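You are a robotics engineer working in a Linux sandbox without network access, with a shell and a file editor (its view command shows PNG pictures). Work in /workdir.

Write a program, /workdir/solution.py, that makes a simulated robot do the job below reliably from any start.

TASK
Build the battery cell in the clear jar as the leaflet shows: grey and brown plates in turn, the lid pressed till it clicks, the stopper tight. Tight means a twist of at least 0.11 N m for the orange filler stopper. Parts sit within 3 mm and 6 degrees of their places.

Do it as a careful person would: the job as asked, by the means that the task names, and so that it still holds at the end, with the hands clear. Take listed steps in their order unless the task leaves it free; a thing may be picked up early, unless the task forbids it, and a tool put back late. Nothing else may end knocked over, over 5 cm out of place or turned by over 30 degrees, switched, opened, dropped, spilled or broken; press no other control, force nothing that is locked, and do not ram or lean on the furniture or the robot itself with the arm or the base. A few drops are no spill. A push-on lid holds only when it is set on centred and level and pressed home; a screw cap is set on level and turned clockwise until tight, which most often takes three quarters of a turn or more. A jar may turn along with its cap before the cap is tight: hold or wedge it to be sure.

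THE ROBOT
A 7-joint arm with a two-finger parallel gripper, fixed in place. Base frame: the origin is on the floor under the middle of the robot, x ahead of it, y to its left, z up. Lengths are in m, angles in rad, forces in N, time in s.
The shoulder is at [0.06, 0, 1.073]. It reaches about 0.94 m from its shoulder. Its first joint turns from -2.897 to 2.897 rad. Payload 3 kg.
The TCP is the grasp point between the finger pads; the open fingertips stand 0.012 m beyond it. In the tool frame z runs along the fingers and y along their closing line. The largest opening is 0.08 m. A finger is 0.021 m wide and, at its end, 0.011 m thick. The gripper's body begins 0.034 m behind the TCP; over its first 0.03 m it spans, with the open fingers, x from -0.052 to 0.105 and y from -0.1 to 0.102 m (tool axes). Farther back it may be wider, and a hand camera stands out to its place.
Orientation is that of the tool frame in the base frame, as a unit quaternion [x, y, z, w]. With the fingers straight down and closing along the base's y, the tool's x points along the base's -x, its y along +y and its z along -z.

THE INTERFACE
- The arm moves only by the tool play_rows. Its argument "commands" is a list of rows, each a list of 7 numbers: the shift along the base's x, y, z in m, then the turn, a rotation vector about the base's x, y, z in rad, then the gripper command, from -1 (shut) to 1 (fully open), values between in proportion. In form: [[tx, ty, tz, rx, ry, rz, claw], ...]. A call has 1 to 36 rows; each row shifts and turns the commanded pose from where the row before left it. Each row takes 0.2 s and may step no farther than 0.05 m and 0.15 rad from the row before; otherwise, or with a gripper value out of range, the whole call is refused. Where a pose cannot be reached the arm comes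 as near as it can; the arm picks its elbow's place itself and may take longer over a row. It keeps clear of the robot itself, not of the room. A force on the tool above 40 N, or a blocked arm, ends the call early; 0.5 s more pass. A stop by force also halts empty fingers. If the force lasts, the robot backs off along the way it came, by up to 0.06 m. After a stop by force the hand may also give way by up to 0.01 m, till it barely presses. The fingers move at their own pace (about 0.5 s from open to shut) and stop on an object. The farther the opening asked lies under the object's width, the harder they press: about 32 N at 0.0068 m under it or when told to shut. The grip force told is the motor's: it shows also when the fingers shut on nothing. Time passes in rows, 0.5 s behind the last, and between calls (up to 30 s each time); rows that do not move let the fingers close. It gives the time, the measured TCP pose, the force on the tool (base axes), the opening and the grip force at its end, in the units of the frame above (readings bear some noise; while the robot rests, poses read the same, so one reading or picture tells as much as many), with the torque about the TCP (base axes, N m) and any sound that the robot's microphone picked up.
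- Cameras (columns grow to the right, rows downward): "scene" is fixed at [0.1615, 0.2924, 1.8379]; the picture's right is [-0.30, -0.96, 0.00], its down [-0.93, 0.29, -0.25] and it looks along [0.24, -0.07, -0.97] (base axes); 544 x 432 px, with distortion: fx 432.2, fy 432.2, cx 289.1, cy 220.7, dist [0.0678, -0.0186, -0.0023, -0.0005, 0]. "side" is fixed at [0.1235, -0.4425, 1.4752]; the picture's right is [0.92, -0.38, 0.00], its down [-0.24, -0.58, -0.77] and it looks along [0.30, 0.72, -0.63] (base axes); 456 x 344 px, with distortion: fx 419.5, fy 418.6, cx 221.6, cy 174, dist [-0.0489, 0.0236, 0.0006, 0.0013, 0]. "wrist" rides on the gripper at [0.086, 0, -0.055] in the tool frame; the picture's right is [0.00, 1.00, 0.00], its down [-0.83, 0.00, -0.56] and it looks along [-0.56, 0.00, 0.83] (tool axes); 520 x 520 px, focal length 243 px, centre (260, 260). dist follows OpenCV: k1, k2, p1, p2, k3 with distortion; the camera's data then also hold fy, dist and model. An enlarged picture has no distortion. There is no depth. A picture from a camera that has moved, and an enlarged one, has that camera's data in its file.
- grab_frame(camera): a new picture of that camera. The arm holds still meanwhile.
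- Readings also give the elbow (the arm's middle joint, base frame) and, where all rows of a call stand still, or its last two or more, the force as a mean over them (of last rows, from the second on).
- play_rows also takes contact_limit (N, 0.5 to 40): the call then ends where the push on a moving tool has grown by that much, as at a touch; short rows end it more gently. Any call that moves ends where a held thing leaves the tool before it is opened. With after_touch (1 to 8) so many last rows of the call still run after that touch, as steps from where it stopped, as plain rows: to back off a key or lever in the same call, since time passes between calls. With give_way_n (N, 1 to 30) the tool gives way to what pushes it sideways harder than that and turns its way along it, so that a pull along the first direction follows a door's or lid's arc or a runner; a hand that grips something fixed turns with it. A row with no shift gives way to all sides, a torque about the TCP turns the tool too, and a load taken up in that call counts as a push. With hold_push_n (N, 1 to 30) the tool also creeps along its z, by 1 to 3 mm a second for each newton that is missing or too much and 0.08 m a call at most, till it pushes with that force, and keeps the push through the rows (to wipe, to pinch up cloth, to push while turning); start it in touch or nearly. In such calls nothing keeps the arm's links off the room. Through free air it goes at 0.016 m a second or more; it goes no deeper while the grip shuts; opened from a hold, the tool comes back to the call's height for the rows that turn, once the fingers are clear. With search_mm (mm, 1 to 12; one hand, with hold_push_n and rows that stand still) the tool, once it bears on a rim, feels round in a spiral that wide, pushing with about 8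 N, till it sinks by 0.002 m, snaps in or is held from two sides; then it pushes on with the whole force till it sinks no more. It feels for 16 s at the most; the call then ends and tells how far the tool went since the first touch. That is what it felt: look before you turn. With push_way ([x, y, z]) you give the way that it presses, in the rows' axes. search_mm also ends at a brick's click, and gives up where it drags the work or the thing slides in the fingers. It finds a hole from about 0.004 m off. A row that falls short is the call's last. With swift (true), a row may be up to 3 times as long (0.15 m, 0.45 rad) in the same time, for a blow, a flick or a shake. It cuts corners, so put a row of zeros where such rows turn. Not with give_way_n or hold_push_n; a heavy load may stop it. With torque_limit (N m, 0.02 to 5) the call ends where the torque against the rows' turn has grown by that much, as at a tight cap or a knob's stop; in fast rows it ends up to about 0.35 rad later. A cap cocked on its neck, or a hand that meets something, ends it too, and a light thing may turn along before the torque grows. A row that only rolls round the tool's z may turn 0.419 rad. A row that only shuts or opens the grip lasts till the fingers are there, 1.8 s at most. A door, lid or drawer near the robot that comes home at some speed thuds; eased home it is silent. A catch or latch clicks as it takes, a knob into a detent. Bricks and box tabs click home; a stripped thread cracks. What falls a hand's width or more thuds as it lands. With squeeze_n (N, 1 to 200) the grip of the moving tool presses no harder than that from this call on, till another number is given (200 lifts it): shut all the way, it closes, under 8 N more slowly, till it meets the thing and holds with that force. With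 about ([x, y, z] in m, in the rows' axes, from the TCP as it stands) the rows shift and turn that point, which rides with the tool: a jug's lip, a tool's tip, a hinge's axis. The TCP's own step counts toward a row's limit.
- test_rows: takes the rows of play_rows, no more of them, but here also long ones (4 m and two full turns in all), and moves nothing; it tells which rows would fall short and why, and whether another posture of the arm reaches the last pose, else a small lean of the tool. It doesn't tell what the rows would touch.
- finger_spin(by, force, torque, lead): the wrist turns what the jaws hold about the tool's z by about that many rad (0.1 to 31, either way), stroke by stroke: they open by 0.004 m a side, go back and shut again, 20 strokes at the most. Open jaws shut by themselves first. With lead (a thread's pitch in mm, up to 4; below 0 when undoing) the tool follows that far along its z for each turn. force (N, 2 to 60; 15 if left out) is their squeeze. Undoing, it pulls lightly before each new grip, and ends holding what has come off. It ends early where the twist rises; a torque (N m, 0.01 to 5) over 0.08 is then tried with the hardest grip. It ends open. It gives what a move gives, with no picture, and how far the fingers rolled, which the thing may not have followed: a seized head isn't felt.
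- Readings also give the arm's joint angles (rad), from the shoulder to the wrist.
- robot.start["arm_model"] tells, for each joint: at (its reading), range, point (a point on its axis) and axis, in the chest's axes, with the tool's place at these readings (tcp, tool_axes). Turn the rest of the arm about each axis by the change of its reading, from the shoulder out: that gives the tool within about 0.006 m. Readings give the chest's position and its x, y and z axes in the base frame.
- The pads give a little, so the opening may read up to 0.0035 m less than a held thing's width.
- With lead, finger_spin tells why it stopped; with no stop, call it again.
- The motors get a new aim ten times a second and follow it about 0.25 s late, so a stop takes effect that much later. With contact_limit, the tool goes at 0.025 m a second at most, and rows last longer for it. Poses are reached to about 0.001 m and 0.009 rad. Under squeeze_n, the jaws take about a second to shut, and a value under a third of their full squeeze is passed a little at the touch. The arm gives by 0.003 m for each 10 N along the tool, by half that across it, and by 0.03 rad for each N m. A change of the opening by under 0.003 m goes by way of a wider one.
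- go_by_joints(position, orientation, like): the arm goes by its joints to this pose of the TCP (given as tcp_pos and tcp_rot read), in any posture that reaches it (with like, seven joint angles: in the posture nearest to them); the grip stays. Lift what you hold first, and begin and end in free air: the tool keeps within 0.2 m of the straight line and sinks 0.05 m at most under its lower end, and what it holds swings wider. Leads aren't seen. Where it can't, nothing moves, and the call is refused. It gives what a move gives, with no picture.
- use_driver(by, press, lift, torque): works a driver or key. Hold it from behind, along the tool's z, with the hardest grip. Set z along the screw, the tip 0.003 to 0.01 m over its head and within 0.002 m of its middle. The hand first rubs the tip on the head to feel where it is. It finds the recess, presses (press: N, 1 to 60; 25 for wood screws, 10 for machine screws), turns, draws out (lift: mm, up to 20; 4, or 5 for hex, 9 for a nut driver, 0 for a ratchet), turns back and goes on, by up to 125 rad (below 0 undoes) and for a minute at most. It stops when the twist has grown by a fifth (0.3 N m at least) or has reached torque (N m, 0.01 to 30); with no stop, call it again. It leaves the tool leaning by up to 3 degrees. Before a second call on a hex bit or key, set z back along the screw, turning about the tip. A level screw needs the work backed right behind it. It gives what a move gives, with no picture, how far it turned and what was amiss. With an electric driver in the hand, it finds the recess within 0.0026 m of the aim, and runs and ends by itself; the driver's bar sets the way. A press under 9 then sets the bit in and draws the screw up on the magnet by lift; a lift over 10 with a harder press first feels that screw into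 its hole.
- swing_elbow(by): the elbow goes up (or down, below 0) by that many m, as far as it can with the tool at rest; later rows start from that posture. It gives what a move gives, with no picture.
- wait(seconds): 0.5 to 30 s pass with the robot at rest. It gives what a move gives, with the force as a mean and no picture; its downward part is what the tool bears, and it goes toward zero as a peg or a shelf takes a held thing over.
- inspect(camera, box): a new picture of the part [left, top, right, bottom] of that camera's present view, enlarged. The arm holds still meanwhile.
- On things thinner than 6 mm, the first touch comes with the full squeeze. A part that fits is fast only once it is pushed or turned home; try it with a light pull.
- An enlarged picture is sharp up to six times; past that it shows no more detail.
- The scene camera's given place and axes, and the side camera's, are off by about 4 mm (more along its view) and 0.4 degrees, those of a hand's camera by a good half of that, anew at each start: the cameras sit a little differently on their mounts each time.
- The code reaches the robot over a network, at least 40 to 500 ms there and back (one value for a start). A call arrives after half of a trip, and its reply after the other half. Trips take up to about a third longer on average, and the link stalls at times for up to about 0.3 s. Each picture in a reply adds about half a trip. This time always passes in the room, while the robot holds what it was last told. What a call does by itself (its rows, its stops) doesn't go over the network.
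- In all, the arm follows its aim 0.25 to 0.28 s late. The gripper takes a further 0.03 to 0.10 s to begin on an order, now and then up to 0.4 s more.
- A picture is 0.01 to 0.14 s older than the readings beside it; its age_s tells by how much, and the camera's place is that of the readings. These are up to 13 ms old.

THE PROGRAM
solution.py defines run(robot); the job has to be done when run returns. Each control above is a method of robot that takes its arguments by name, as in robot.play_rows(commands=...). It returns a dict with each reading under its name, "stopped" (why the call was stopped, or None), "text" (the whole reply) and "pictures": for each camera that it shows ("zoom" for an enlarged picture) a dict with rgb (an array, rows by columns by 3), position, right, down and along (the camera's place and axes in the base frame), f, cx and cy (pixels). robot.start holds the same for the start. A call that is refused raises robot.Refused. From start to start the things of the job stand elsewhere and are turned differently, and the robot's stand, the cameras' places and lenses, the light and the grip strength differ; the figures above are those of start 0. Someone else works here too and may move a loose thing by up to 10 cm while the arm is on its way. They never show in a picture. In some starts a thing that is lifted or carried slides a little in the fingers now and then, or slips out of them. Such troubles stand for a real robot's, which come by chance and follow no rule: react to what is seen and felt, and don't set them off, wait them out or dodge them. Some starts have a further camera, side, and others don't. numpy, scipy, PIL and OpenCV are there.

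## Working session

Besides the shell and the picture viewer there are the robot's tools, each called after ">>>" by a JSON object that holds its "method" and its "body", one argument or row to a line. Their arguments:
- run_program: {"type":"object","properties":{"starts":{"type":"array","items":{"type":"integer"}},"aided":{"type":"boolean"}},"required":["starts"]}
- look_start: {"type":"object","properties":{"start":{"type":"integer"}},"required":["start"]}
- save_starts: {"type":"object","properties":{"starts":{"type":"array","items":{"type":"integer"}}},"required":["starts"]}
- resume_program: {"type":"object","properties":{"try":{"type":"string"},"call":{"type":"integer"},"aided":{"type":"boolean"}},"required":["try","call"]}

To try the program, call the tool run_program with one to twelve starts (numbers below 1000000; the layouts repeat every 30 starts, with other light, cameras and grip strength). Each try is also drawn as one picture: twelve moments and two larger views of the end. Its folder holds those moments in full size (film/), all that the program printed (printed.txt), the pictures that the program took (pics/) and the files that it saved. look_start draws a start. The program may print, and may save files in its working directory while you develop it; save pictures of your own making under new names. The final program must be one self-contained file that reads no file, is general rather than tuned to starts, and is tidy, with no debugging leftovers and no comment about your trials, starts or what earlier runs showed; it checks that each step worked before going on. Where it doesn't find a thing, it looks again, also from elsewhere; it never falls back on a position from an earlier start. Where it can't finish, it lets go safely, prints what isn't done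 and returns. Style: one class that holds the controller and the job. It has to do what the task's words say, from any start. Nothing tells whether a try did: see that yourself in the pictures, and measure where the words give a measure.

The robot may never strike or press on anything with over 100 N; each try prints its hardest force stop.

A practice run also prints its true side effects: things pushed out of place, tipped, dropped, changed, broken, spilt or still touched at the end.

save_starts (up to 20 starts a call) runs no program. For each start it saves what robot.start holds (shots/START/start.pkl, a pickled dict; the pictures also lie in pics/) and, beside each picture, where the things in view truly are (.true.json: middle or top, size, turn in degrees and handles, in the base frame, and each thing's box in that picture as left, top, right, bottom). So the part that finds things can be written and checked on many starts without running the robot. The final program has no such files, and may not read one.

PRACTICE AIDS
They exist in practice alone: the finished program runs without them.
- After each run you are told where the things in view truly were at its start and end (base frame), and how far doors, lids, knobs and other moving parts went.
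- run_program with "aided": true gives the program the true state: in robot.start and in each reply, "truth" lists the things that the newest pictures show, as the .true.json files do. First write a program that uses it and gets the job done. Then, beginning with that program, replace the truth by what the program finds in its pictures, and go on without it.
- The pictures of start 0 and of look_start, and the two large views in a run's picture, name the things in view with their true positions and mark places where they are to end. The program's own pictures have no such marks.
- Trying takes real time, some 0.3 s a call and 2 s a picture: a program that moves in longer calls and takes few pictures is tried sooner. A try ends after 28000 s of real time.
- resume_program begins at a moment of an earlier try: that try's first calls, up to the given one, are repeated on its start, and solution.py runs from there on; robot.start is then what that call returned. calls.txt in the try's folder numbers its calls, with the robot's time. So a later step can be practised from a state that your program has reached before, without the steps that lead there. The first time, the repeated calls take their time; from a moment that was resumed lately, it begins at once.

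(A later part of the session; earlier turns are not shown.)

```bash
cd /workdir; cat src/a_geo.py src/b_models.py
```

```text
"""Builds the battery cell: nine plates in turn, two straps, the lid and the filler stopper.

Every thing on the table has a model made of convex pieces. The models are searched for by
colour, fitted to the edges in the wrist camera's pictures, and used to plan grasps and paths
that keep clear of everything else. Poses are 4 x 4 matrices in the base frame, in metres;
the models are written in millimetres, with the origin in the middle of the underside.
"""
from itertools import product
from types import SimpleNamespace

import cv2
import numpy as np
from scipy.spatial import ConvexHull
from scipy.spatial.distance import cdist
from scipy.spatial.transform import Rotation

MM = 0.001
DEG = np.pi / 180
X, Y, Z = np.eye(3)
DOWN = np.diag([-1.0, 1.0, -1.0, 1.0])

TABLE, WOOD, LEAD, BLACK, BROWN, CREAM, RED, BLUE, ORANGE, ANY, GLASS = range(11)
SIGHTS = np.array([(np.sqrt(1 - z * z) * np.cos(2.39996 * i), np.sqrt(1 - z * z) * np.sin(2.39996 * i), z)
                   for i, z in enumerate(np.linspace(-0.995, 0.995, 200))])


def pose(at=(0, 0, 0), turn=(0, 0, 0)):
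    matrix = np.eye(4)
    matrix[:3, :3] = Rotation.from_rotvec(turn).as_matrix()
    matrix[:3, 3] = at
    return matrix


def shifted(matrix, by):
    return pose(by) @ matrix


def place(matrix, points):
    return points @ np.swapaxes(matrix[..., :3, :3], -1, -2) + matrix[..., None, :3, 3]


def difference(start, end):
    """The shift and the turn, in base axes, that lead from one pose to another."""
    turn = end[..., :3, :3] @ np.swapaxes(start[..., :3, :3], -1, -2)
    return np.concatenate([end[..., :3, 3] - start[..., :3, 3], Rotation.from_matrix(turn).as_rotvec()], -1)


def nudged(matrix, step, pivot=(0, 0, 0)):
    """The pose after a step (shift, turn) in base axes; it turns about its own point `pivot`."""
    moved = np.broadcast_to(matrix, step.shape[:-1] + (4, 4)).copy()
    moved[..., :3, :3] = Rotation.from_rotvec(step[..., 3:]).as_matrix() @ matrix[..., :3, :3]
    moved[..., :3, 3] += step[..., :3] + (matrix[..., :3, :3] - moved[..., :3, :3]) @ np.asarray(pivot, float)
    return moved


def spread(shift, height, tilt, turn):
    """How far off a pose may be: sideways and in height (mm), in tilt and in turn (degrees)."""
    return np.array([shift * MM, shift * MM, height * MM, tilt * DEG, tilt * DEG, turn * DEG])


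def unit(vectors):
    return vectors / np.maximum(np.linalg.norm(vectors, axis=-1, keepdims=True), 1e-12)


def fittest(points, scores, radius, count):
    """Which entries score best, each counting less the more of the better ones lie within `radius` of it."""
    order = np.argsort(-scores)[:2500]
    crowd = np.tril(cdist(points[order], points[order]) < radius).sum(1)
    return order[np.argsort(-scores[order] * np.exp(-2 * crowd / count))[:count]]


def box_gaps(poses, halves, other_poses, other_halves):
    """How far apart pairs of boxes are at least, by the axis that separates them best."""
    turn = np.swapaxes(poses[:, :3, :3], 1, 2) @ other_poses[:, :3, :3]
    offset = np.einsum("nij,ni->nj", poses[:, :3, :3], other_poses[:, :3, 3] - poses[:, :3, 3])
    own, other = np.broadcast_to(np.eye(3), turn.shape), np.swapaxes(turn, 1, 2)
    axes = unit(np.concatenate([own, other, np.cross(own[:, :, None], other[:, None]).reshape(-1, 9, 3) + 1e-9], 1))
    return (np.abs(axes @ offset[..., None]) - np.abs(axes) @ halves[..., None]
            - np.abs(axes @ turn) @ other_halves[..., None]).max((1, 2))


def boxes_of(shape, poses, keep=slice(None)):
    """The poses and half sizes of a shape's boxes, for one pose of it or many."""
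    middles, halves = shape.boxes[keep, 0], shape.boxes[keep, 1]
    frames = np.repeat(poses[..., None, :, :], len(middles), -3)
    frames[..., :3, 3] = place(poses, middles)
    return frames, halves


def gaps_between(moving, fixed):
    """For each pose of the moving boxes, the least gap to the fixed ones (up to 0.05 m)."""
    (frames, halves), (fixed_frames, fixed_halves) = moving, fixed
    local = np.einsum("bij,nabi->nabj", fixed_frames[:, :3, :3], frames[:, :, None, :3, 3] - fixed_frames[:, :3, 3])
    rough = np.linalg.norm(np.maximum(np.abs(local) - fixed_halves, 0), axis=-1) - np.linalg.norm(halves, axis=1)[:, None]
    n, a, b = np.nonzero(rough < 0.05)
    gaps = np.full(len(frames), 0.05)
    if len(n):
        np.minimum.at(gaps, n, np.maximum(box_gaps(frames[n, a], halves[a], fixed_frames[b], fixed_halves[b]), rough[n, a, b]))
    return gaps


def block(xs, ys, zs):
    return np.array(list(product(xs, ys, zs)), float)


def drum(radius, zs, x=0.0):
    angles = np.arange(0, 360, 15) * DEG
    return np.array([(x + r * np.cos(a), r * np.sin(a), z)
                     for r, z in zip(np.broadcast_to(radius, len(zs)), zs) for a in angles])


def cast(shape, eye, rays, through_glass=False):
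    """For rays from one point, in the shape's frame: 1 / depth (0 for a miss) and the face hit."""
    gap = shape.planes[:, 3] - shape.planes[:, :3] @ eye
    gap[np.abs(gap) < 1e-9] = 1e-9
    nearness = (shape.planes[:, :3] / gap[:, None]).astype(np.float32) @ rays.T.astype(np.float32)
    best, face = np.zeros(len(rays), np.float32), np.zeros(len(rays), int)
    for faces in shape.pieces:
        front, back = faces[gap[faces] < 0], faces[gap[faces] > 0]
        if len(front) == 0 or (through_glass and shape.colours[faces[0]] == GLASS):
            continue
        entry = nearness[front].min(0)
        hit = np.flatnonzero(entry > np.maximum(nearness[back].max(0), best))
        best[hit] = entry[hit]
        face[hit] = front[nearness[front][:, hit].argmin(0)]
    return best, face


def make_shape(*solids):
    """A model from convex solids, each given as (colour, corner points in mm)."""
    planes, colours, pieces, edges, triangles, boxes = [], [], [], [], [], []
    for colour, corners in solids:
        corners = np.asarray(corners, float) * MM
        hull = ConvexHull(corners)
        faces, face_of = np.unique(np.round(hull.equations, 6) + 0.0, axis=0, return_inverse=True)
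        pieces.append(len(planes) + np.arange(len(faces)))
        planes.extend(faces * [1, 1, 1, -1])
        colours.extend([colour] * len(faces))
        low, high = corners.min(0), corners.max(0)
        if min(high - low) > 0.5 * MM and (colour == GLASS or solids[0][0] != GLASS):
            boxes.append([(low + high) / 2, (high - low) / 2])
        if colour == GLASS:
            continue
        for i, simplex in enumerate(hull.simplices):
            triangles.append((corners[simplex], hull.equations[i, :3], colour))
            for k, j in enumerate(hull.neighbors[i]):
                a, b = corners[np.delete(simplex, k)]
                if j > i and face_of[i] != face_of[j] and np.linalg.norm(b - a) > 0.9 * MM:
                    edges.append((a, b, hull.equations[i, :3], hull.equations[j, :3]))
    corners = np.vstack([points for _, points in solids]) * MM
    middle = (corners.min(0) + corners.max(0)) / 2
    shape = SimpleNamespace(planes=np.array(planes), colours=np.array(colours), pieces=pieces, solids=solids,
                            boxes=np.array(boxes), corners=corners[ConvexHull(corners).vertices], middle=middle,
                            radius=np.linalg.norm(corners - middle, axis=1).max())
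    shape.edges = np.array([(a + t * (b - a), unit(b - a), left, right) for a, b, left, right in edges
                            for n in [int(np.linalg.norm(b - a) / min(shape.radius / 16, 5 * MM)) + 1]
                            for t in (np.arange(n) + 0.5) / n]).reshape(-1, 4, 3)
    shape.spots, shape.spot_colours, shape.spot_areas = surface_spots(shape, triangles)
    return shape


def surface_spots(shape, triangles, count=500):
    """Points strewn over a shape, their colours, and the area each shows towards each of SIGHTS."""
    corners, normals, colours = (np.array(column) for column in zip(*triangles))
    areas = np.linalg.norm(np.cross(corners[:, 1] - corners[:, 0], corners[:, 2] - corners[:, 0]), axis=1) / 2
    areas *= (colours != ANY) * np.where(np.isin(colours, (RED, BLUE)), 3, 1)
    if not areas.any():
        return None, None, None
    chosen = np.searchsorted(np.cumsum(areas), (np.arange(count) + 0.5) / count * areas.sum())
    a, b = np.sqrt(np.arange(count) * 0.7548777 % 1), np.arange(count) * 0.5698403 % 1
    spots = np.einsum("kn,nkd->nd", [1 - a, a * (1 - b), a * b], corners[chosen])
    shown = np.array([np.maximum(normals[chosen] @ sight, 0)
                      * (cast(shape, sight, spots - sight, shape.colours[0] == GLASS)[0] < 1.0003) for sight in SIGHTS])
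    seen = shown.max(0) > 0.3
    return spots[seen].astype(np.float32), colours[chosen][seen], (shown[:, seen] * areas.sum() / count).astype(np.float32)


def plate_shape(colour):
    solids = [(colour, block((-40, 40), (-2, 2), (0, 68))), (colour, block((18, 32), (-2, 2), (68, 95)))]
    if colour == BROWN:
        solids += [(CREAM, block((-40, 40), (side * 2, side * 2.03), (0, 52))) for side in (-1, 1)]
    return make_shape(*solids)


def rack_shape(slots):
    return make_shape((WOOD, block((-55, 55), (-20 * slots - 5, 20 * slots + 5), (0, 26))))


def strap_shape(length, colour):
    return make_shape((LEAD, block((-11, 11), (-length / 2, length / 2), (0, 12))),
                      (LEAD, drum((6.3, 6.3, 5), (12, 34.5, 36))), (colour, drum(4.8, (36, 36.1))))


def jar_shape():
    ribs = [(ANY, np.vstack([block(xs, (y - 1.4, y + 1.4), (8, 70)), block(xs, (y - 0.35, y + 0.35), [77])]))
            for xs in ((-41, -35), (35, 41)) for y in range(-36, 37, 8)]
    labels = [(colour, block(xs, (-42.35, -42.3), (45.8, 65.8))) for colour, xs in ((BLUE, (-35, -15)), (RED, (15, 35)))]
    return make_shape((GLASS, block((-45, 45), (-42, 42), (0, 80))), *ribs, *labels)


def lid_shape():
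    prints = [solid for colour, side in ((BLUE, -1), (RED, 1)) for solid in (
        (colour, drum(11.5, (41, 41.1), 25 * side)), (ANY, drum(7.6, (41.1, 41.2), 25 * side)),
        (colour, block((21 * side, 39 * side), (-37, -19), (41, 41.1))))]
    return make_shape((BLACK, block((-48, 48), (-45, 45), (0, 41))), (BLACK, drum(11.8, (41, 55))), *prints)


SHAPES = {
    "base": make_shape((WOOD, block((-75, 75), (-70, 70), (0, 11))), (WOOD, block((-62, 62), (-58, 58), (11, 33))),
                       (GLASS, block((-46, 46), (-43, 43), (12, 92)))),
    "jar": jar_shape(),
    "grey rack": rack_shape(5),
    "brown rack": rack_shape(4),
    "grey plate": plate_shape(LEAD),
    "brown plate": plate_shape(BROWN),
    "long strap": strap_shape(73, BLUE),
    "short strap": strap_shape(57, RED),
    "lid": lid_shape(),
    "stopper": make_shape((ORANGE, drum((6.1, 7.1, 7.1), (0, 1, 9.1))), (ORANGE, drum((14.15, 14.15, 7), (9.1, 26.3, 28.3)))),
    "leaflet": make_shape((CREAM, block((-215, 215), (0, 3), (0, 305)))),
    "rest": make_shape((WOOD, block((-30, 30), (-30, 30), (0, 15))), (ANY, drum(7.3, (15, 15.1)))),
}
FINGER = make_shape((ANY, block((-9, 9), (0, 12), (-6, 12))), (ANY, block((-10.5, 10.5), (4, 19), (-13, -6))),
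                    (ANY, block((-11, 11), (8, 26), (-34, -13))))
FINGER_HULL = make_shape(*FINGER.solids, (ANY, block((-10.5, 10.5), (0, 8), (-34, -6))))  # its hollow side can pinch too
HAND = make_shape((ANY, block((-22, 22), (-103, 103), (-55, -33))), (ANY, block((-33, 33), (-105, 105), (-105, -55))),
                  (ANY, block((-55, -22), (-25, 25), (-92, -39))), (ANY, block((22, 72), (-12, 12), (-100, -64))),
                  (ANY, block((72, 113), (-18, 18), (-90, -46))), (ANY, block((-50, 50), (-90, 90), (-160, -105))))

# Tint (red over green, blue over green, brightness; as logarithms, against the table's) of each colour.
PALETTE = [(np.float32(mean), 1 / np.float32(scatter)) for mean, scatter in (
    ((0.02, -0.012, -0.25), (0.03, 0.022, 0.4)),  # table
    ((0.365, -0.475, -0.45), (0.035, 0.055, 0.35)),  # wood
    ((0.135, -0.1, -0.65), (0.03, 0.025, 0.45)),  # lead
    ((0.12, -0.08, -1.25), (0.028, 0.024, 0.38)),  # black
    ((0.48, -0.33, -1.25), (0.05, 0.04, 0.35)),  # brown
    ((0.185, -0.21, -0.15), (0.035, 0.028, 0.33)),  # cream
    ((1.2, -0.21, -0.55), (0.22, 0.06, 0.3)),  # red
    ((-0.27, 0.38, -0.52), (0.1, 0.1, 0.3)),  # blue
    ((0.76, -0.88, -0.42), (0.06, 0.12, 0.3)))]  # orange
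CRUISE = 0.09  # longer ways keep above all that stands this high, known or not
HOVER = 0.075  # the hand first stops this far before a grasp
APPROACH, RELEASE = 14 * MM, 7 * MM  # the fingers open by this much more than a part is wide
TABLE_HEIGHT = 0.74  # a first guess; the close look at the jar measures it
ARM_RADII = np.array([0.065, 0.075, 0.09, 0.075, 0.07, 0.085])
MOUNT_SPREAD = np.array([2.5 * MM, 2.5 * MM, 3.5 * MM, 0.3 * DEG, 0.3 * DEG, 0.3 * DEG])

# How a thing can rest on the table, as turns from upright.
RESTS = {kind: [(0, 0, 0)] for kind in SHAPES}
RESTS["leaflet"] = [X * -30.4 * DEG]
RESTS["stopper"] += [X * 90 * DEG, X * 180 * DEG]
RESTS["long strap"] = RESTS["short strap"] = [(0, 0, 0), Y * 90 * DEG]
RESTS["grey plate"] = RESTS["brown plate"] = [X * 90 * DEG, X * -90 * DEG]


def grip(centre, closing, lean, width, approach=-Z, floor=None, back=0.0, twist=0, room=APPROACH, feel=0.0, hang=False, cost=0.0):
    """The two ways, in a part's frame, to shut along `closing` on `centre` (mm), leaning about that line.
    `take` is the tool's pose as it shuts, `tool` its pose as it carries the part.

    With a `floor` the fingertips stay just above it; with `feel` they then feel their way on by so many mm.
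    With a `twist` the hand comes turned by so many degrees, and the part turns into line as the fingers shut.
    With `hang` the part is to swing upright between the fingers afterwards."""
    def tool(at, side, ahead):
        matrix = pose(at * MM)
        matrix[:3, :3] = np.column_stack([np.cross(side, ahead), side, ahead])
        return matrix

    centre, ahead = np.array(centre, float), Rotation.from_rotvec(closing * lean * DEG).apply(approach)
    at = centre - back * ahead
    if floor is not None:
        at -= approach * (at @ approach + floor + 1.5 + 12 * np.cos(lean * DEG) + 9 * abs(np.sin(lean * DEG)))
    return [SimpleNamespace(take=tool(at, side, ahead) @ pose(turn=Z * twist * DEG), twist=twist * DEG, feel=approach * feel * MM,
                            tool=tool(centre + 8 * Z, side, -Z) if hang else tool(at, side, ahead), centre=centre * MM,
                            width=width * MM, opening=min(width * MM + room, 0.08), release=min((width + 3) * MM + RELEASE, 0.08),
                            hang=hang, cost=cost + (lean / 60) ** 2)
            for side in (closing, -closing)]


ROUND = [np.array([np.cos(angle), np.sin(angle), 0]) for angle in np.arange(0, 180, 15) * DEG]
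PLATE_GRIPS = [g for lean in range(-90, 91, 15) for g in grip((25, 0, 88), X, lean, 14)]
STRAP_GRIPS = [g for lean in range(-30, 31, 10) for g in grip((0, 0, 6), X, lean, 22, floor=0, cost=2)] + [
    g for way, lean in product(ROUND, range(-45, 46, 15)) for g in grip((0, 0, 25), way, lean, 12.6, floor=13)]
GRIPS = {
    "grey plate": PLATE_GRIPS, "brown plate": PLATE_GRIPS, "long strap": STRAP_GRIPS, "short strap": STRAP_GRIPS,
    "lid": [g for way, lean in product(ROUND, range(-50, 51, 10)) for g in grip((0, 0, 48), way, lean, 23.6, floor=40.5)],
    "stopper": [g for way, lean in product(ROUND, range(-130, 131, 10)) for g in grip((0, 0, 18), way, lean, 28.6, back=3.5)],
}

# Less certain grips, for parts that have fallen over or lie where the usual grips don't reach them.
FALLEN_PLATE_GRIPS = [
    *(g for side, (lean, cost) in product((1, -1), ((0, 9), (25, 7), (40, 6), (-25, 9), (-40, 9)))
      for g in grip((25, 0, 79.5), X, side * lean, 14, -side * Y, floor=-1.5, feel=4, hang=True, cost=cost)),
    *(g for face, x, lean in product((Y, -Y), (0, -15), (0, -25, 25))
      for g in grip((x, 0, 34), Z, lean, 68, face, floor=-1.5, feel=4, cost=6)),
    *(g for (x, z), lean in product(((25, 88), (0, 62), (-31, 62), (31, 58)), range(-75, 76, 15))
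      for g in grip((x, 0, z), Y, lean, 4, room=10 * MM, cost=4))]
FALLEN_STRAP_GRIPS = [g for way, side, lean in product(ROUND, (1, -1), range(-30, 46, 15))
                      for g in grip((0, 0, 27), way, lean, 12.6, np.cross(way, Z) * side, back=6, hang=True, cost=3)]
SPARE_GRIPS = {
    "grey plate": FALLEN_PLATE_GRIPS, "brown plate": FALLEN_PLATE_GRIPS,
    "long strap": FALLEN_STRAP_GRIPS, "short strap": FALLEN_STRAP_GRIPS, "lid": [],
    "stopper": [g for way, lean, (twist, room) in product(ROUND, range(-135, 136, 15), ((0, 8), (-20, 12), (20, 12)))
                for g in grip((0, 0, 18), way, lean, 28.6, back=7, twist=twist, room=room * MM, cost=3)] + [
        g for way, side, twist in product(ROUND, (1, -1), (-15, 0, 15))
        for g in grip((0, 0, 14), Z, 0, 28.3, way * side, back=4, twist=twist, cost=3)],
}


def berths(host, at, turn, depth, symmetry=1, slides=(0,)):
    """Where a part goes: its place (mm) and turn (degrees) in the frame of the thing that takes it, from how
    high above that place (mm) this thing already guides it, and how far (mm) it may be left to slide by itself."""
    return [SimpleNamespace(host=host, at=pose((at + slide * Z) * MM, Z * (turn + 360 * k / symmetry) * DEG),
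                            depth=(depth - slide) * MM, slide=slide * MM, cost=slide / 4)
            for slide in slides for k in range(symmetry)]


# The parts in the leaflet's order, each with its seats. The plates go from the back slot to the front one.
STEPS = [(("grey plate", "brown plate")[k % 2], berths("jar", (0, 32 - 8 * k, 8), (180, 0)[k % 2], 69, slides=(0, 10, 20, 30)))
         for k in range(9)] + [
    ("long strap", berths("jar", (-25, 0, 97), 0, 7, 2)), ("short strap", berths("jar", (25, 0, 97), 0, 7, 2)),
    ("lid", berths("jar", (0, 0, 74), 0, 22)), ("stopper", berths("lid", (0, 0, 53.5), 0, 4, 24))]
JAR_SLOTS = [berth for y in range(-32, 33, 8) for berth in berths("jar", (0, y, 8), 0, 69, 2)]
CENTRE_OF_PLATE = SHAPES["grey plate"].middle[None]
ATTEMPTS, COLLISIONS = 16, 4  # the job is given up after so many tries at one step, or collisions in all
TWIST, PITCH = 0.16, 3  # the stopper is turned until this torque (N m); its thread's pitch (mm)
STOPPER_WIDTH = 28.6 * MM
SPIN_START = -1.7  # the last joint's angle from which it has room for whole strokes
SCREWED_DOWN = 50 * MM  # a tight stopper stands no higher over the lid's rim
LOOSE_SQUEEZES = (10, 7, 5, 4)  # N: enough to hold a part, too little to keep it from swinging
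AWKWARD = 5  # a grip that strains more is avoided if there is another way
DETOUR = 6  # the cost of setting a part down to take it anew, as against the strain of a grip
```

```bash
cd /workdir; cat src/c_init.py src/d_see.py
```

```text
class CellBuilder:
    """Controls the arm and does the job. A step that goes wrong raises RuntimeError."""

    def __init__(self, robot):
        self.robot = robot
        self.random = np.random.default_rng(0)
        self.things = {}
        self.held = None
        self.sounds = ""
        self.collisions = 0
        self.table = TABLE_HEIGHT
        self.table_shade = None
        self.mount_error = np.eye(4)
        self.opening = 0.08
        self.note(robot.start)
        self.wrist = self.view_of(robot.start["pictures"]["wrist"])
        self.mount = np.linalg.inv(self.tool) @ self.wrist.given
        arm = robot.start["arm_model"]
        chest = pose(robot.start["chest position"])
        chest[:3, :3] = np.transpose(robot.start["chest axes"])
        self.joint_points = place(chest, np.array(arm["point"]))
        self.joint_axes = unit(np.array(arm["axis"]) @ chest[:3, :3].T)
        self.joint_zero = np.array(arm["at"])
        self.joint_range = np.transpose(arm["range"]) + [[0.08], [-0.08]]
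        self.joint_range[0, 3] = 0.7
        self.tool_zero = self.tool
        self.shoulder = self.joint_points[0]
        self.work = self.bearing(self.tool[:3, 3])

    def placed(self):
        """The things whose places are known."""
        return [thing for thing in self.things.values() if thing.pose is not None]

    def add(self, name, kind, at=None):
        self.things[name] = SimpleNamespace(name=name, kind=kind, shape=SHAPES[kind], pose=at, last=None, losses=0, rack=None, done=False)
        return self.things[name]

    def middle(self, thing):
        return place(thing.pose, thing.shape.middle[None])[0]

    def where(self, berth):
        return self.things[berth.host].pose @ berth.at

    def lose(self, thing, why):
        """Gives up a thing's pose, so that it will be searched for, and ends the step."""
        thing.last, thing.pose = self.middle(thing), None
        thing.losses += 1
        raise RuntimeError(f"the {thing.name} {why}")

    # ------------------------------------------------------------------ the arm

    def note(self, reply):
        """Takes over the readings of a reply."""
        self.tool = pose(reply["tcp_pos"], Rotation.from_quat(reply["tcp_rot"]).as_rotvec())
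        self.width, self.joints = reply["width"], np.array(reply["joint angles"])
        self.force = np.array(reply.get("mean force") or reply["force"])
        self.sounds += str(reply.get("heard") or "")
        self.collisions += "passed its limit" in str(reply.get("stopped"))
        if self.held:
            self.held.thing.pose = self.tool @ self.held.at
            if self.width < self.held.width - min(5 * MM, self.held.width / 2) or "left the tool" in str(reply["stopped"]):
                thing, self.held = self.held.thing, None
                self.lose(thing, "slipped out of the fingers")
        return reply

    def forward(self, joints):
        """Tool poses, and points and directions of the joint axes, for rows of joint angles."""
        motion = np.tile(np.eye(4), (len(joints), 1, 1))
        points, axes = [], []
        for point, axis, angle in zip(self.joint_points, self.joint_axes, (joints - self.joint_zero).T):
            points.append(motion[:, :3, :3] @ point + motion[:, :3, 3])
            axes.append(motion[:, :3, :3] @ axis)
            motion = motion @ nudged(np.eye(4), np.outer(angle, np.r_[0, 0, 0, axis]), point)
        return motion @ self.tool_zero, np.stack(points, 1), np.stack(axes, 1)

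    def inverse(self, tools):
        """Joint angles with the elbow up for tool poses, and whether they reach them."""
        away = tools[:, :3, 3] - 0.2 * tools[:, :3, 2] - self.shoulder
        joints = np.tile([0, 0.3, 0, 2.0, 0, 0.9, 0], (len(tools), 1))
        joints[:, 0] = np.arctan2(away[:, 1], away[:, 0])
        twist = Rotation.from_matrix(np.swapaxes(self.forward(joints)[0][:, :3, :3], 1, 2) @ tools[:, :3, :3]).as_quat()
        lowest = self.joint_range[:, 6].mean() - np.pi
        joints[:, 6] = (2 * np.arctan2(twist[:, 2], twist[:, 3]) - lowest) % (2 * np.pi) + lowest
        for pull in np.linspace(0.5, -0.2, 36).clip(0):
            joints = joints.clip(*self.joint_range)
            reached, points, axes = self.forward(joints)
            error = difference(reached, tools)
            slopes = np.concatenate([np.cross(axes, reached[:, None, :3, 3] - points), 0.3 * axes], 2)
            drift = -pull * joints * [0, 0, 0.5, 0, 0.15, 0, 0]
            wanted = error * [1, 1, 1, 0.3, 0.3, 0.3] - np.einsum("nj,njd->nd", drift, slopes)
            gram = np.swapaxes(slopes, 1, 2) @ slopes + (1e-4 + 2e-3 * pull) * np.eye(6)
            step = drift + (slopes @ np.linalg.solve(gram, wanted[..., None]))[..., 0]
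            joints = joints + step / np.maximum(np.abs(step).max(1, keepdims=True) / 0.4, 1)
        return joints.clip(*self.joint_range), np.all(np.abs(error) < np.repeat([0.5 * MM, 0.2 * DEG], 3), axis=1)

    def hand_things(self, tool, width, finger=FINGER):
        places = [tool @ pose(turn=Z * turn) @ pose(Y * width / 2) for turn in (0, np.pi)]
        return [SimpleNamespace(shape=finger, pose=at) for at in places] + [SimpleNamespace(shape=HAND, pose=tool)]

    def obstacles(self, but=()):
        """The boxes of all known things, without the table."""
        boxes = [boxes_of(thing.shape, thing.pose) for thing in self.placed() if all(thing is not other for other in but)]
        boxes.append((pose(-9 * Z)[None], np.zeros((1, 3))))
        return tuple(np.concatenate(column) for column in zip(*boxes))

    def table_box(self, raised=0.0):
        return pose(Z * (self.table + raised - 0.1))[None], np.array([[2, 2, 0.1]])

    def hand_gaps(self, tools, width, fixed):
        parts = self.hand_things(tools, width, FINGER_HULL)
        return np.min([gaps_between(boxes_of(part.shape, part.pose), fixed) for part in parts], axis=0)

    def arm_gaps(self, joints, fixed):
        """The gaps between the boxes and balls laid round the wrist and the forearm."""
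        tools, points, _ = self.forward(joints)
        wrist, elbow = points[:, 5], points[:, 3]
        balls = np.stack([tools[:, :3, 3] - 0.21 * tools[:, :3, 2]] + [wrist + t * (elbow - wrist) for t in (0, 0.2, 0.45, 0.7, 1)], 1)
        local = np.einsum("bij,nabi->nabj", fixed[0][:, :3, :3], balls[:, :, None] - fixed[0][:, :3, 3])
        return (np.linalg.norm(np.maximum(np.abs(local) - fixed[1], 0), axis=-1).min(2) - ARM_RADII).min(1)

    def gaps(self, tools, joints, raised=0.0):
        """How much room the arm, the hand and what it holds have at these poses, over a table `raised` so much."""
        carried = [self.held.thing] if self.held else []
        fixed = tuple(np.concatenate(pair) for pair in zip(self.obstacles(carried), self.table_box(raised)))
        room = np.minimum(self.hand_gaps(tools, max(self.width, self.opening), fixed), self.arm_gaps(joints, fixed))
        for thing in carried:
            room = np.minimum(room, gaps_between(boxes_of(thing.shape, tools @ self.held.at), fixed))
        return room

    def line(self, start, end, step, turn=0.12):
        """Poses along the straight way from `start` (left out) to `end`."""
        way = difference(start, end)
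        count = int(max(np.linalg.norm(way[:3]) / step, np.linalg.norm(way[3:]) / turn)) + 1
        return list(nudged(start, np.outer(np.arange(1, count + 1) / count, way)))

    def follow(self, poses, **options):
        """Plays the poses as rows. Returns why the arm stopped early, or None."""
        claw = self.opening / 0.04 - 1
        while poses:
            part, poses = poses[:30], poses[30:]
            part = self.line(self.tool, part[0], 0.048, 0.145) + part[1:]
            rows = [[*step, claw] for step in difference(np.array([self.tool] + part[:-1]), np.array(part)).tolist()]
            if not poses:
                rows.append([0, 0, 0, 0, 0, 0, claw])
            reply = self.note(self.robot.play_rows(commands=rows, **options))
            if reply["stopped"]:
                return reply["stopped"]
        return None

    def off(self, target):
        """How far the tool is from a pose, a turn counting as at 0.1 m."""
        return np.linalg.norm(difference(self.tool, target) * [1, 1, 1, 0.1, 0.1, 0.1])

    def move(self, target, step=0.03, within=3 * MM, **options):
        """A straight move through free air."""
        for _ in range(3):
            stopped = self.follow(self.line(self.tool, target, step), **options)
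            if stopped:
                raise RuntimeError(f"the hand met something ({stopped})")
            if self.off(target) < within:
                return
        if self.off(target) > 4 * MM:
            raise RuntimeError("the arm falls short of its aim")

    def set_opening(self, opening):
        self.opening = float(np.clip(opening, 0, 0.08))
        self.note(self.robot.play_rows(commands=[[0, 0, 0, 0, 0, 0, self.opening / 0.04 - 1]], squeeze_n=200))

    def squeeze(self, force, rows=5):
        """Holds on with no more than this force from now on."""
        self.note(self.robot.play_rows(commands=[[0, 0, 0, 0, 0, 0, -1]] * rows, squeeze_n=force))

    def route(self, target, margin):
        """The lowest way up, across and down to a pose that keeps `margin` from everything, or None."""
        ends = np.array([self.tool, target])
        end_joints, reachable = self.inverse(ends)
        if not reachable[1]:
            return None
        end_joints[0] = self.joints
        least = np.minimum(self.gaps(ends, end_joints) - 2 * MM, margin)
        inwards = unit((self.shoulder - ends[:, :3, 3]) * [1, 1, 0])
        for rise in (None, 0, 0.02, 0.04, 0.07, 0.1, 0.15, 0.2, 0.3):
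            tops, top_joints = ends.copy(), end_joints.copy()
            for k in (0, 1) if rise is not None else ():
                lift = Z * (ends[:, 2, 3].max() + rise - ends[k, 2, 3])
                tries = np.array([shifted(ends[k], lift + inwards[k] * pull) for pull in (0, 0.02, 0.05, 0.1, 0.15)])
                joints, reachable = self.inverse(tries)
                if reachable.any() and lift[2] > MM:
                    tops[k], top_joints[k] = tries[reachable.argmax()], joints[reachable.argmax()]
            sweep = np.linspace(*top_joints, 200)
            across = self.forward(sweep)[0]
            across[:, :3, 3] += np.linspace(*(tops - across[[0, -1]])[:, :3, 3], 200)
            steps = difference(across[:-1], across[1:])
            effort = np.cumsum(np.maximum(np.linalg.norm(steps[:, :3], axis=1) / 0.036, np.linalg.norm(steps[:, 3:], axis=1) / 0.11))
            up, down = self.line(ends[0], tops[0], 0.012), self.line(tops[1], target, 0.012)
            local = rise is None and np.linalg.norm(difference(*ends)[:3]) < 0.06
            if (self.gaps(across[::4], sweep[::4], 0 if local else CRUISE).min() >= (min(least) if local else margin)
                    and self.gaps(np.array(up), np.linspace(end_joints[0], top_joints[0], len(up))).min() >= least[0]
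                    and self.gaps(np.array(down), np.linspace(top_joints[1], end_joints[1], len(down))).min() >= least[1]):
                rows = list(across[1:][np.flatnonzero(np.diff(effort.astype(int)))]) + [tops[1]]
                return self.line(ends[0], tops[0], 0.036) + rows + self.line(tops[1], target, 0.03)
        return None

    def travel(self, target, within=3 * MM):
        """Goes to a pose by a way that is clear."""
        if abs(self.joints[2]) > 0.5 and abs(self.inverse(self.tool[None])[0][0, 2]) < 0.25:
            self.note(self.robot.swing_elbow(by=0.2))
        poses = self.route(target, 0.025) or self.route(target, 0.01)
        if poses is None:
            raise RuntimeError("there is no clear way")
        stopped = self.follow(poses)
        if stopped:
            raise RuntimeError(f"the hand met something ({stopped})")
        if self.off(target) > 0.01:
            self.note(self.robot.go_by_joints(position=target[:3, 3].tolist(), like=self.inverse(target[None])[0][0].tolist(),
                                              orientation=Rotation.from_matrix(target[:3, :3]).as_quat().tolist()))
        if self.off(target) > within:
            self.move(target, within=within)

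    # ------------------------------------------------------------------ seeing

    def view_of(self, picture):
        given = np.eye(4)
        given[:3] = np.column_stack([picture[key] for key in ("right", "down", "along", "position")])
        return SimpleNamespace(given=given, f=picture["f"], centre=np.array([picture["cx"], picture["cy"]]),
                               rgb=cv2.GaussianBlur(picture["rgb"].astype(np.float32), (0, 0), 0.7),
                               hand=self.hand_things(self.tool, self.width), chance=None)

    def project(self, view, points):
        """Pixels and depths of points."""
        local = place(np.linalg.inv(view.given @ self.mount_error).astype(points.dtype), points)
        depth = np.maximum(local[..., 2], 1e-3)
        return local[..., :2] * (view.f / depth[..., None]) + view.centre.astype(points.dtype), depth

    def rays(self, view, pixels):
        """The camera's place, and the rays through pixels, each of depth 1."""
        camera = view.given @ self.mount_error
        return camera[:3, 3], np.column_stack([(pixels - view.centre) / view.f, np.ones(len(pixels))]) @ camera[:3, :3].T

    def trace(self, view, pixels, things, through_glass=False):
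        """What the models put at these pixels: depth, colour, normal and the number of the thing."""
        eye, rays = self.rays(view, pixels)
        nearness = np.maximum(rays[:, 2] / (self.table - 2 * MM - eye[2]), 1e-3)
        colour, normal, owner = np.full(len(rays), TABLE), np.tile(Z, (len(rays), 1)), np.full(len(rays), -1)
        ways = unit(rays)
        for number, thing in enumerate(things + view.hand):
            turn, shape = thing.pose[:3, :3], thing.shape
            towards = turn @ shape.middle + thing.pose[:3, 3] - eye
            near = np.flatnonzero(towards @ towards - (ways @ towards) ** 2 < shape.radius ** 2)
            if len(near):
                found, face = cast(shape, (eye - thing.pose[:3, 3]) @ turn, rays[near] @ turn, through_glass)
                wins = found > nearness[near]
                near, face = near[wins], face[wins]
                nearness[near], colour[near], owner[near] = found[wins], shape.colours[face], number
                normal[near] = shape.planes[face, :3] @ turn.T
        return 1 / nearness, colour, normal, owner

    def chances(self, rgb):
        """For each pixel and colour of the palette, how well they agree, from 0 to 1."""
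        logs = np.log(rgb + 4) - self.table_shade
        tint = np.stack([logs[..., 0] - logs[..., 1], logs[..., 2] - logs[..., 1], logs.mean(-1)], -1)
        trust = np.minimum(np.exp((tint[..., 2:] + 0.5) * [1.1, 1.1, 0]), 1)
        misfit = np.stack([(((tint - mean) * scale * trust) ** 2).sum(-1) for mean, scale in PALETTE], -1)
        agreement = (1 + misfit / 6) ** -4
        return (agreement / np.maximum(agreement.max(-1, keepdims=True), 0.008)).astype(np.float32)

    def edge_clues(self, thing, view, reach):
        """The thing's visible edge points, each with the picture's best edges within `reach` of it."""
        things = [thing] + [other for other in self.placed() if other is not thing]
        camera = view.given @ self.mount_error
        points = place(thing.pose, thing.shape.edges[:, 0])
        along, left, right = np.moveaxis(thing.shape.edges[:, 1:] @ thing.pose[:3, :3].T, 1, 0)
        sight = unit(points - camera[:3, 3])
        faces_left, faces_right = (left * sight).sum(1) < 0, (right * sight).sum(1) < 0
        sheet = np.cross(sight, along)
        pixels, depth = self.project(view, points)
        keep = (faces_left != faces_right) | (faces_left & ((left * right).sum(1) < 0.8))
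        keep &= (np.linalg.norm(sheet, axis=1) > 0.25) & (depth > 0.03)
        keep &= np.all((pixels > 5) & (pixels < np.array(view.rgb.shape[1::-1]) - 6), axis=1)
        points, pixels, depth, sheet = points[keep], pixels[keep], depth[keep], sheet[keep]
        across = unit(sheet @ camera[:3, :2])
        traced = self.trace(view, np.vstack([pixels, pixels - 2.5 * across, pixels + 2.5 * across]), things, True)
        far, colour, normal, owner = (np.stack(np.split(values, 3)) for values in traced)
        keep = (far[0] > depth - 1.2 * MM) & np.any(owner[1:] == 0, axis=0) & np.all(owner < len(things), axis=0)
        keep &= (colour[1] != colour[2]) | ((normal[1] * normal[2]).sum(1) < 0.8)
        if keep.sum() < 6:
            return None
        points, pixels, across, colour, owner = points[keep], pixels[keep], across[keep], colour[1:, keep], owner[1:, keep]
        size = depth[keep] / view.f
        steps = np.arange(-int(reach / size.min()) - 6, int(reach / size.min()) + 7)
        line = pixels[:, None] + steps[:, None] * across[:, None]
        sideways = across[:, None, ::-1] * [1, -1]
        profile = np.mean([cv2.remap(view.rgb, (line + k * sideways).astype(np.float32), None, cv2.INTER_LINEAR,
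                                     borderMode=cv2.BORDER_REPLICATE) for k in (-1.5, 0, 1.5)], axis=0)
        slope = np.linalg.norm(profile[:, 4:-2] - profile[:, 2:-4], axis=-1)
        contrast = (slope / (0.05 * profile[:, 3:-3].mean(-1) + 2.5)) ** 2
        strength = contrast / (contrast + 1)
        chance = np.pad(self.chances(profile), ((0, 0), (0, 0), (0, 1)))
        rows = np.arange(len(points))
        for side, beside in enumerate((chance[:, :-6], chance[:, 6:])):
            mine, other = beside[rows, :, colour[side]], beside[rows, :, colour[1 - side]]
            mine[colour[side] == ANY] = 1
            expected = (owner[side] == 0) | (colour[0] == colour[1])
            strength *= 0.2 + 0.8 * np.where(expected[:, None], mine, 1 - other * (1 - mine))
        before, peak, after = slope[:, :-2], slope[:, 1:-1], slope[:, 2:]
        strength = strength[:, 1:-1] * ((peak > before) & (peak >= after))
        offset = steps[4:-4] + 0.5 * (after - before) / np.maximum(2 * peak - before - after, 1e-6)
        best = np.argsort(-strength, axis=1)[:, :4]
        way = np.column_stack([across, -((pixels - view.centre) * across).sum(1) / view.f]) @ camera[:3, :3].T
        return SimpleNamespace(points=points, way=way, offsets=offset[rows[:, None], best] * size[:, None],
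                               strengths=strength[rows[:, None], best], blur=np.maximum(0.8 * size, 0.25 * MM),
                               weight=np.full(len(points), min(1.0, 60 / len(points))), camera=camera)

    def fit(self, thing, views, doubt, reach, axes=np.eye(3), calibrate=False):
        """Moves a thing's pose onto the edges in the views. `doubt` tells how far off it may be
        (shift and turn, along `axes`). With `calibrate` the camera's mount is fitted as well.
        Returns the share of its visible edges that the pictures bear out."""
        basis = np.kron(np.eye(2), axes) * doubt
        known = np.zeros(12 if calibrate else 6)
        reaches = [max(reach / 2.2 ** k, 1.2 * MM) for k in range(int(np.log(max(reach / MM, 1)) / 0.79) + 2)]
        for reach in reaches:
            clues = [clue for clue in (self.edge_clues(thing, view, reach) for view in views) if clue]
            if not clues:
                return 0.0
            middle = place(thing.pose, thing.shape.middle[None])
            slopes = []
            for clue in clues:
                slope = [np.hstack([clue.way, np.cross(clue.points - middle, clue.way)]) @ basis]
                if calibrate:
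                    lever = np.cross(clue.points - clue.camera[:3, 3], clue.way)
                    slope.append(-np.hstack([clue.way @ clue.camera[:3, :3], lever @ clue.camera[:3, :3]]) * MOUNT_SPREAD)
                slopes.append(np.hstack(slope))
            offsets, strengths, blur, weight = (np.concatenate([getattr(clue, key) for clue in clues])
                                                for key in ("offsets", "strengths", "blur", "weight"))
            step, support = self.best_step(np.vstack(slopes), offsets, strengths, blur, weight, known, reach)
            known += step
            thing.pose = nudged(thing.pose, basis @ step[:6], thing.shape.middle)
            if calibrate:
                self.mount_error = self.mount_error @ pose(*np.split(step[6:] * MOUNT_SPREAD, 2))
        return support

    def best_step(self, slopes, offsets, strengths, blur, weight, known, reach):
        """The step, in units of its spread, that brings most edge points onto edges of the picture."""
        def agreement(steps, tolerance):
            miss = (offsets - (steps @ slopes.T)[..., None]) / np.maximum(blur, tolerance)[:, None]
            return strengths * np.exp(-0.5 * np.minimum(miss ** 2, 40))

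        step = np.zeros(len(known))
        stiffness = slopes.T @ (slopes * weight[:, None])
        scatter = np.linalg.cholesky(np.linalg.inv(stiffness / weight.sum() * len(step) / reach ** 2 * 3 + np.eye(len(step))))
        for scale in (1, 0.5, 0.25) if reach > 1.5 * MM else ():
            tries = step + np.vstack([0 * step, self.random.normal(size=(250, len(step))) @ scatter.T * scale])
            merit = agreement(tries, reach * scale / 4).max(-1) @ weight - 0.25 * ((known + tries) ** 2).sum(1)
            step = tries[merit.argmax()]
        for tolerance in np.geomspace(reach / 5, reach / 10, 6):
            share = agreement(step, 1.5 * np.maximum(blur, tolerance))
            share *= (weight / np.maximum(blur, tolerance) ** 2 / (share.sum(1) + 0.15))[:, None]
            step = np.linalg.solve(slopes.T @ (slopes * share.sum(1)[:, None]) + np.eye(len(step)),
                                   slopes.T @ (share * offsets).sum(1) - known)
        return step, agreement(step, 2 * blur).max(1) @ weight / weight.sum()

    def evidence(self, view, known):
        """Maps of how much better each colour explains the picture than the known things do, and of their depth."""
        stride = 1 if view.f < 400 else 3
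        if view.chance is None:
            view.chance = self.chances(view.rgb[::stride, ::stride])
        rows, columns = np.indices(view.chance.shape[:2])
        pixels = np.column_stack([columns.ravel(), rows.ravel()]) * float(stride)
        depth, colour, _, owner = (values.reshape(*rows.shape, -1)[..., 0] for values in self.trace(view, pixels, known))
        glassy = colour == GLASS
        depth[glassy], colour[glassy] = self.trace(view, pixels[glassy.ravel()], known, True)[:2]
        expected = np.take_along_axis(view.chance, np.minimum(colour, ORANGE)[..., None], -1)
        expected[glassy] = np.maximum(expected[glassy], view.chance[glassy, CREAM, None])  # glass looks milky
        gain = np.maximum(view.chance - np.maximum(expected, 0.3), -0.45)
        printed = [number for number, thing in enumerate(known) if thing.kind == "leaflet"]
        gain[(colour == ANY) & ~glassy | np.isin(owner, printed)] = 0
        bare = cv2.morphologyEx(np.uint8(view.chance[..., TABLE] > 0.8), cv2.MORPH_OPEN, np.ones((7, 7)))
        table = np.zeros_like(bare)
        if bare.any():
            cv2.fillConvexPoly(table, cv2.convexHull(cv2.findNonZero(bare)), 1)
        beyond = ((table == 0) & (owner < 0))[..., None] & (np.arange(len(PALETTE)) != CREAM)
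        gain[beyond] = np.minimum(gain[beyond], 0)
        return SimpleNamespace(view=view, stride=stride, gain=np.pad(gain, ((1, 1), (1, 1), (0, 0))),
                               depth=np.pad(depth, 1), pixels=pixels, counts=np.pad((gain != 0).any(-1), 1))

    def colour_score(self, shape, poses, maps, every=1, by_pixels=False):
        """For each pose: the evidence that the shape gathers there, and the most it could."""
        spots, colours = shape.spots[::every], shape.spot_colours[::every]
        gathered, most = np.zeros((2, len(poses)))
        for chunk in np.array_split(np.arange(len(poses)), len(poses) // 2000 + 1):
            points = place(poses[chunk].astype(np.float32), spots)
            for seen in maps:
                sight = np.einsum("nij,ni->nj", poses[chunk, :3, :3], seen.view.given[:3, 3] - poses[chunk, :3, 3])
                area = shape.spot_areas[:, ::every][((sight - shape.middle) @ SIGHTS.T).argmax(1)]
                pixels, depth = self.project(seen.view, points)
                column, row = (np.clip(pixels[..., k] / seen.stride + 1.5, 0, seen.depth.shape[1 - k] - 1).astype(int)
                               for k in (0, 1))
                area = area / (depth ** 2 if by_pixels else 1) * (depth < seen.depth[row, column] + 0.012)
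                gathered[chunk] += (area * seen.gain[row, column, colours]).sum(1)
                most[chunk] += (area * seen.counts[row, column]).sum(1) * 0.7
        return gathered, most + 1e-9

    def guesses(self, shape, maps, rests, count):
        """Poses that put some spot of the shape on a pixel of its colour. Without `rests`, in any posture."""
        poses = np.tile(np.eye(4), (count, 1, 1))
        if rests is None:
            poses[:, :3, :3] = Rotation.random(count, random_state=self.random).as_matrix()
        else:
            yaw = Rotation.from_rotvec(self.random.uniform(-np.pi, np.pi, (count, 1)) * Z)
            poses[:, :3, :3] = (yaw * Rotation.from_rotvec(self.random.choice(np.array(rests, float), count))).as_matrix()
        poses[:, 2, 3] = self.table - place(poses, shape.corners)[..., 2].min(1)
        if rests is None:
            poses[:, 2, 3] += self.random.choice([0, 0, 0, 0.01, 0.026, 0.026, 0.026, 0.05, 0.09, 0.11, 0.135], count)
        spot = self.random.integers(len(shape.spots), size=count)
        points = place(poses, shape.spots[spot, None])[:, 0]
        source = self.random.integers(len(maps), size=count)
        for (number, seen), colour in product(enumerate(maps), np.unique(shape.spot_colours)):
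            which = np.flatnonzero((source == number) & (shape.spot_colours[spot] == colour))
            weights = np.maximum(cv2.blur(seen.gain[1:-1, 1:-1, colour], (5, 5)), 0).astype(float).ravel() ** 2 + 1e-12
            eye, rays = self.rays(seen.view, seen.pixels[self.random.choice(len(weights), len(which), p=weights / weights.sum())])
            reach = (points[which, 2] - eye[2]) / np.minimum(rays[:, 2], -0.05)
            poses[which, :2, 3] = (eye + rays * reach[:, None] - points[which])[:, :2]
        return poses

    def hunt(self, shape, maps, rests, near=None):
        """The likeliest few poses of a shape by colour, if given within (point, radius) `near`."""
        poses = self.guesses(shape, maps, rests, 12000 if rests else 60000)
        if near is not None:
            poses = poses[np.linalg.norm(place(poses, shape.middle[None])[:, 0, :2] - near[0][:2], axis=1) < near[1]]
        if len(poses) == 0:
            return []
        scores = self.colour_score(shape, poses, maps, 4, not rests)[0]
        freedom = np.array([1, 1, 0, 0, 0, 1]) if rests else np.ones(6)
        for keep, scale in zip((240, 240, 160, 120, 80, 60, 50, 50, 40, 40), np.geomspace(0.25, 0.025, 10)):
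            poses = poses[fittest(place(poses, shape.middle[None])[:, 0], scores, shape.radius * 0.7, keep)]
            steps = self.random.normal(size=(len(poses), 14 if rests else 30, 6)) * freedom * scale
            steps *= self.random.uniform(0.3, 1.2, steps.shape[:2] + (1,)) * np.repeat([shape.radius * 0.7, 1], 3)
            steps[:, 0] = 0
            steps[:, 1] = [0, 0, 0, 0, 0, np.pi]
            tries = nudged(np.repeat(poses, steps.shape[1], 0), steps.reshape(-1, 6), shape.middle)
            tries[:, 2, 3] += np.maximum(self.table - place(tries, shape.corners)[..., 2].min(1), 0)
            merit = self.colour_score(shape, tries, maps, 2 if keep > 100 else 1, not rests)[0].reshape(steps.shape[:2])
            poses, scores = tries[merit.argmax(1) + np.arange(len(poses)) * steps.shape[1]], merit.max(1)
        corners, best = place(poses, shape.corners), []
        for k in np.argsort(-scores):
            nearby = np.linalg.norm((corners - corners[k]).mean(1), axis=1) < shape.radius
            if (scores[k] > max(0.75 * scores[nearby].max(), 0.3 * scores.max(), 0)
                    and all(np.abs(corners[k] - corners[other]).max() > shape.radius / 4 for other in best)):
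                best.append(k)
        best = np.array(best, int)
        return list(poses[best[fittest(corners[best].mean(1), scores[best], shape.radius, 6 if rests else 8)]])
```

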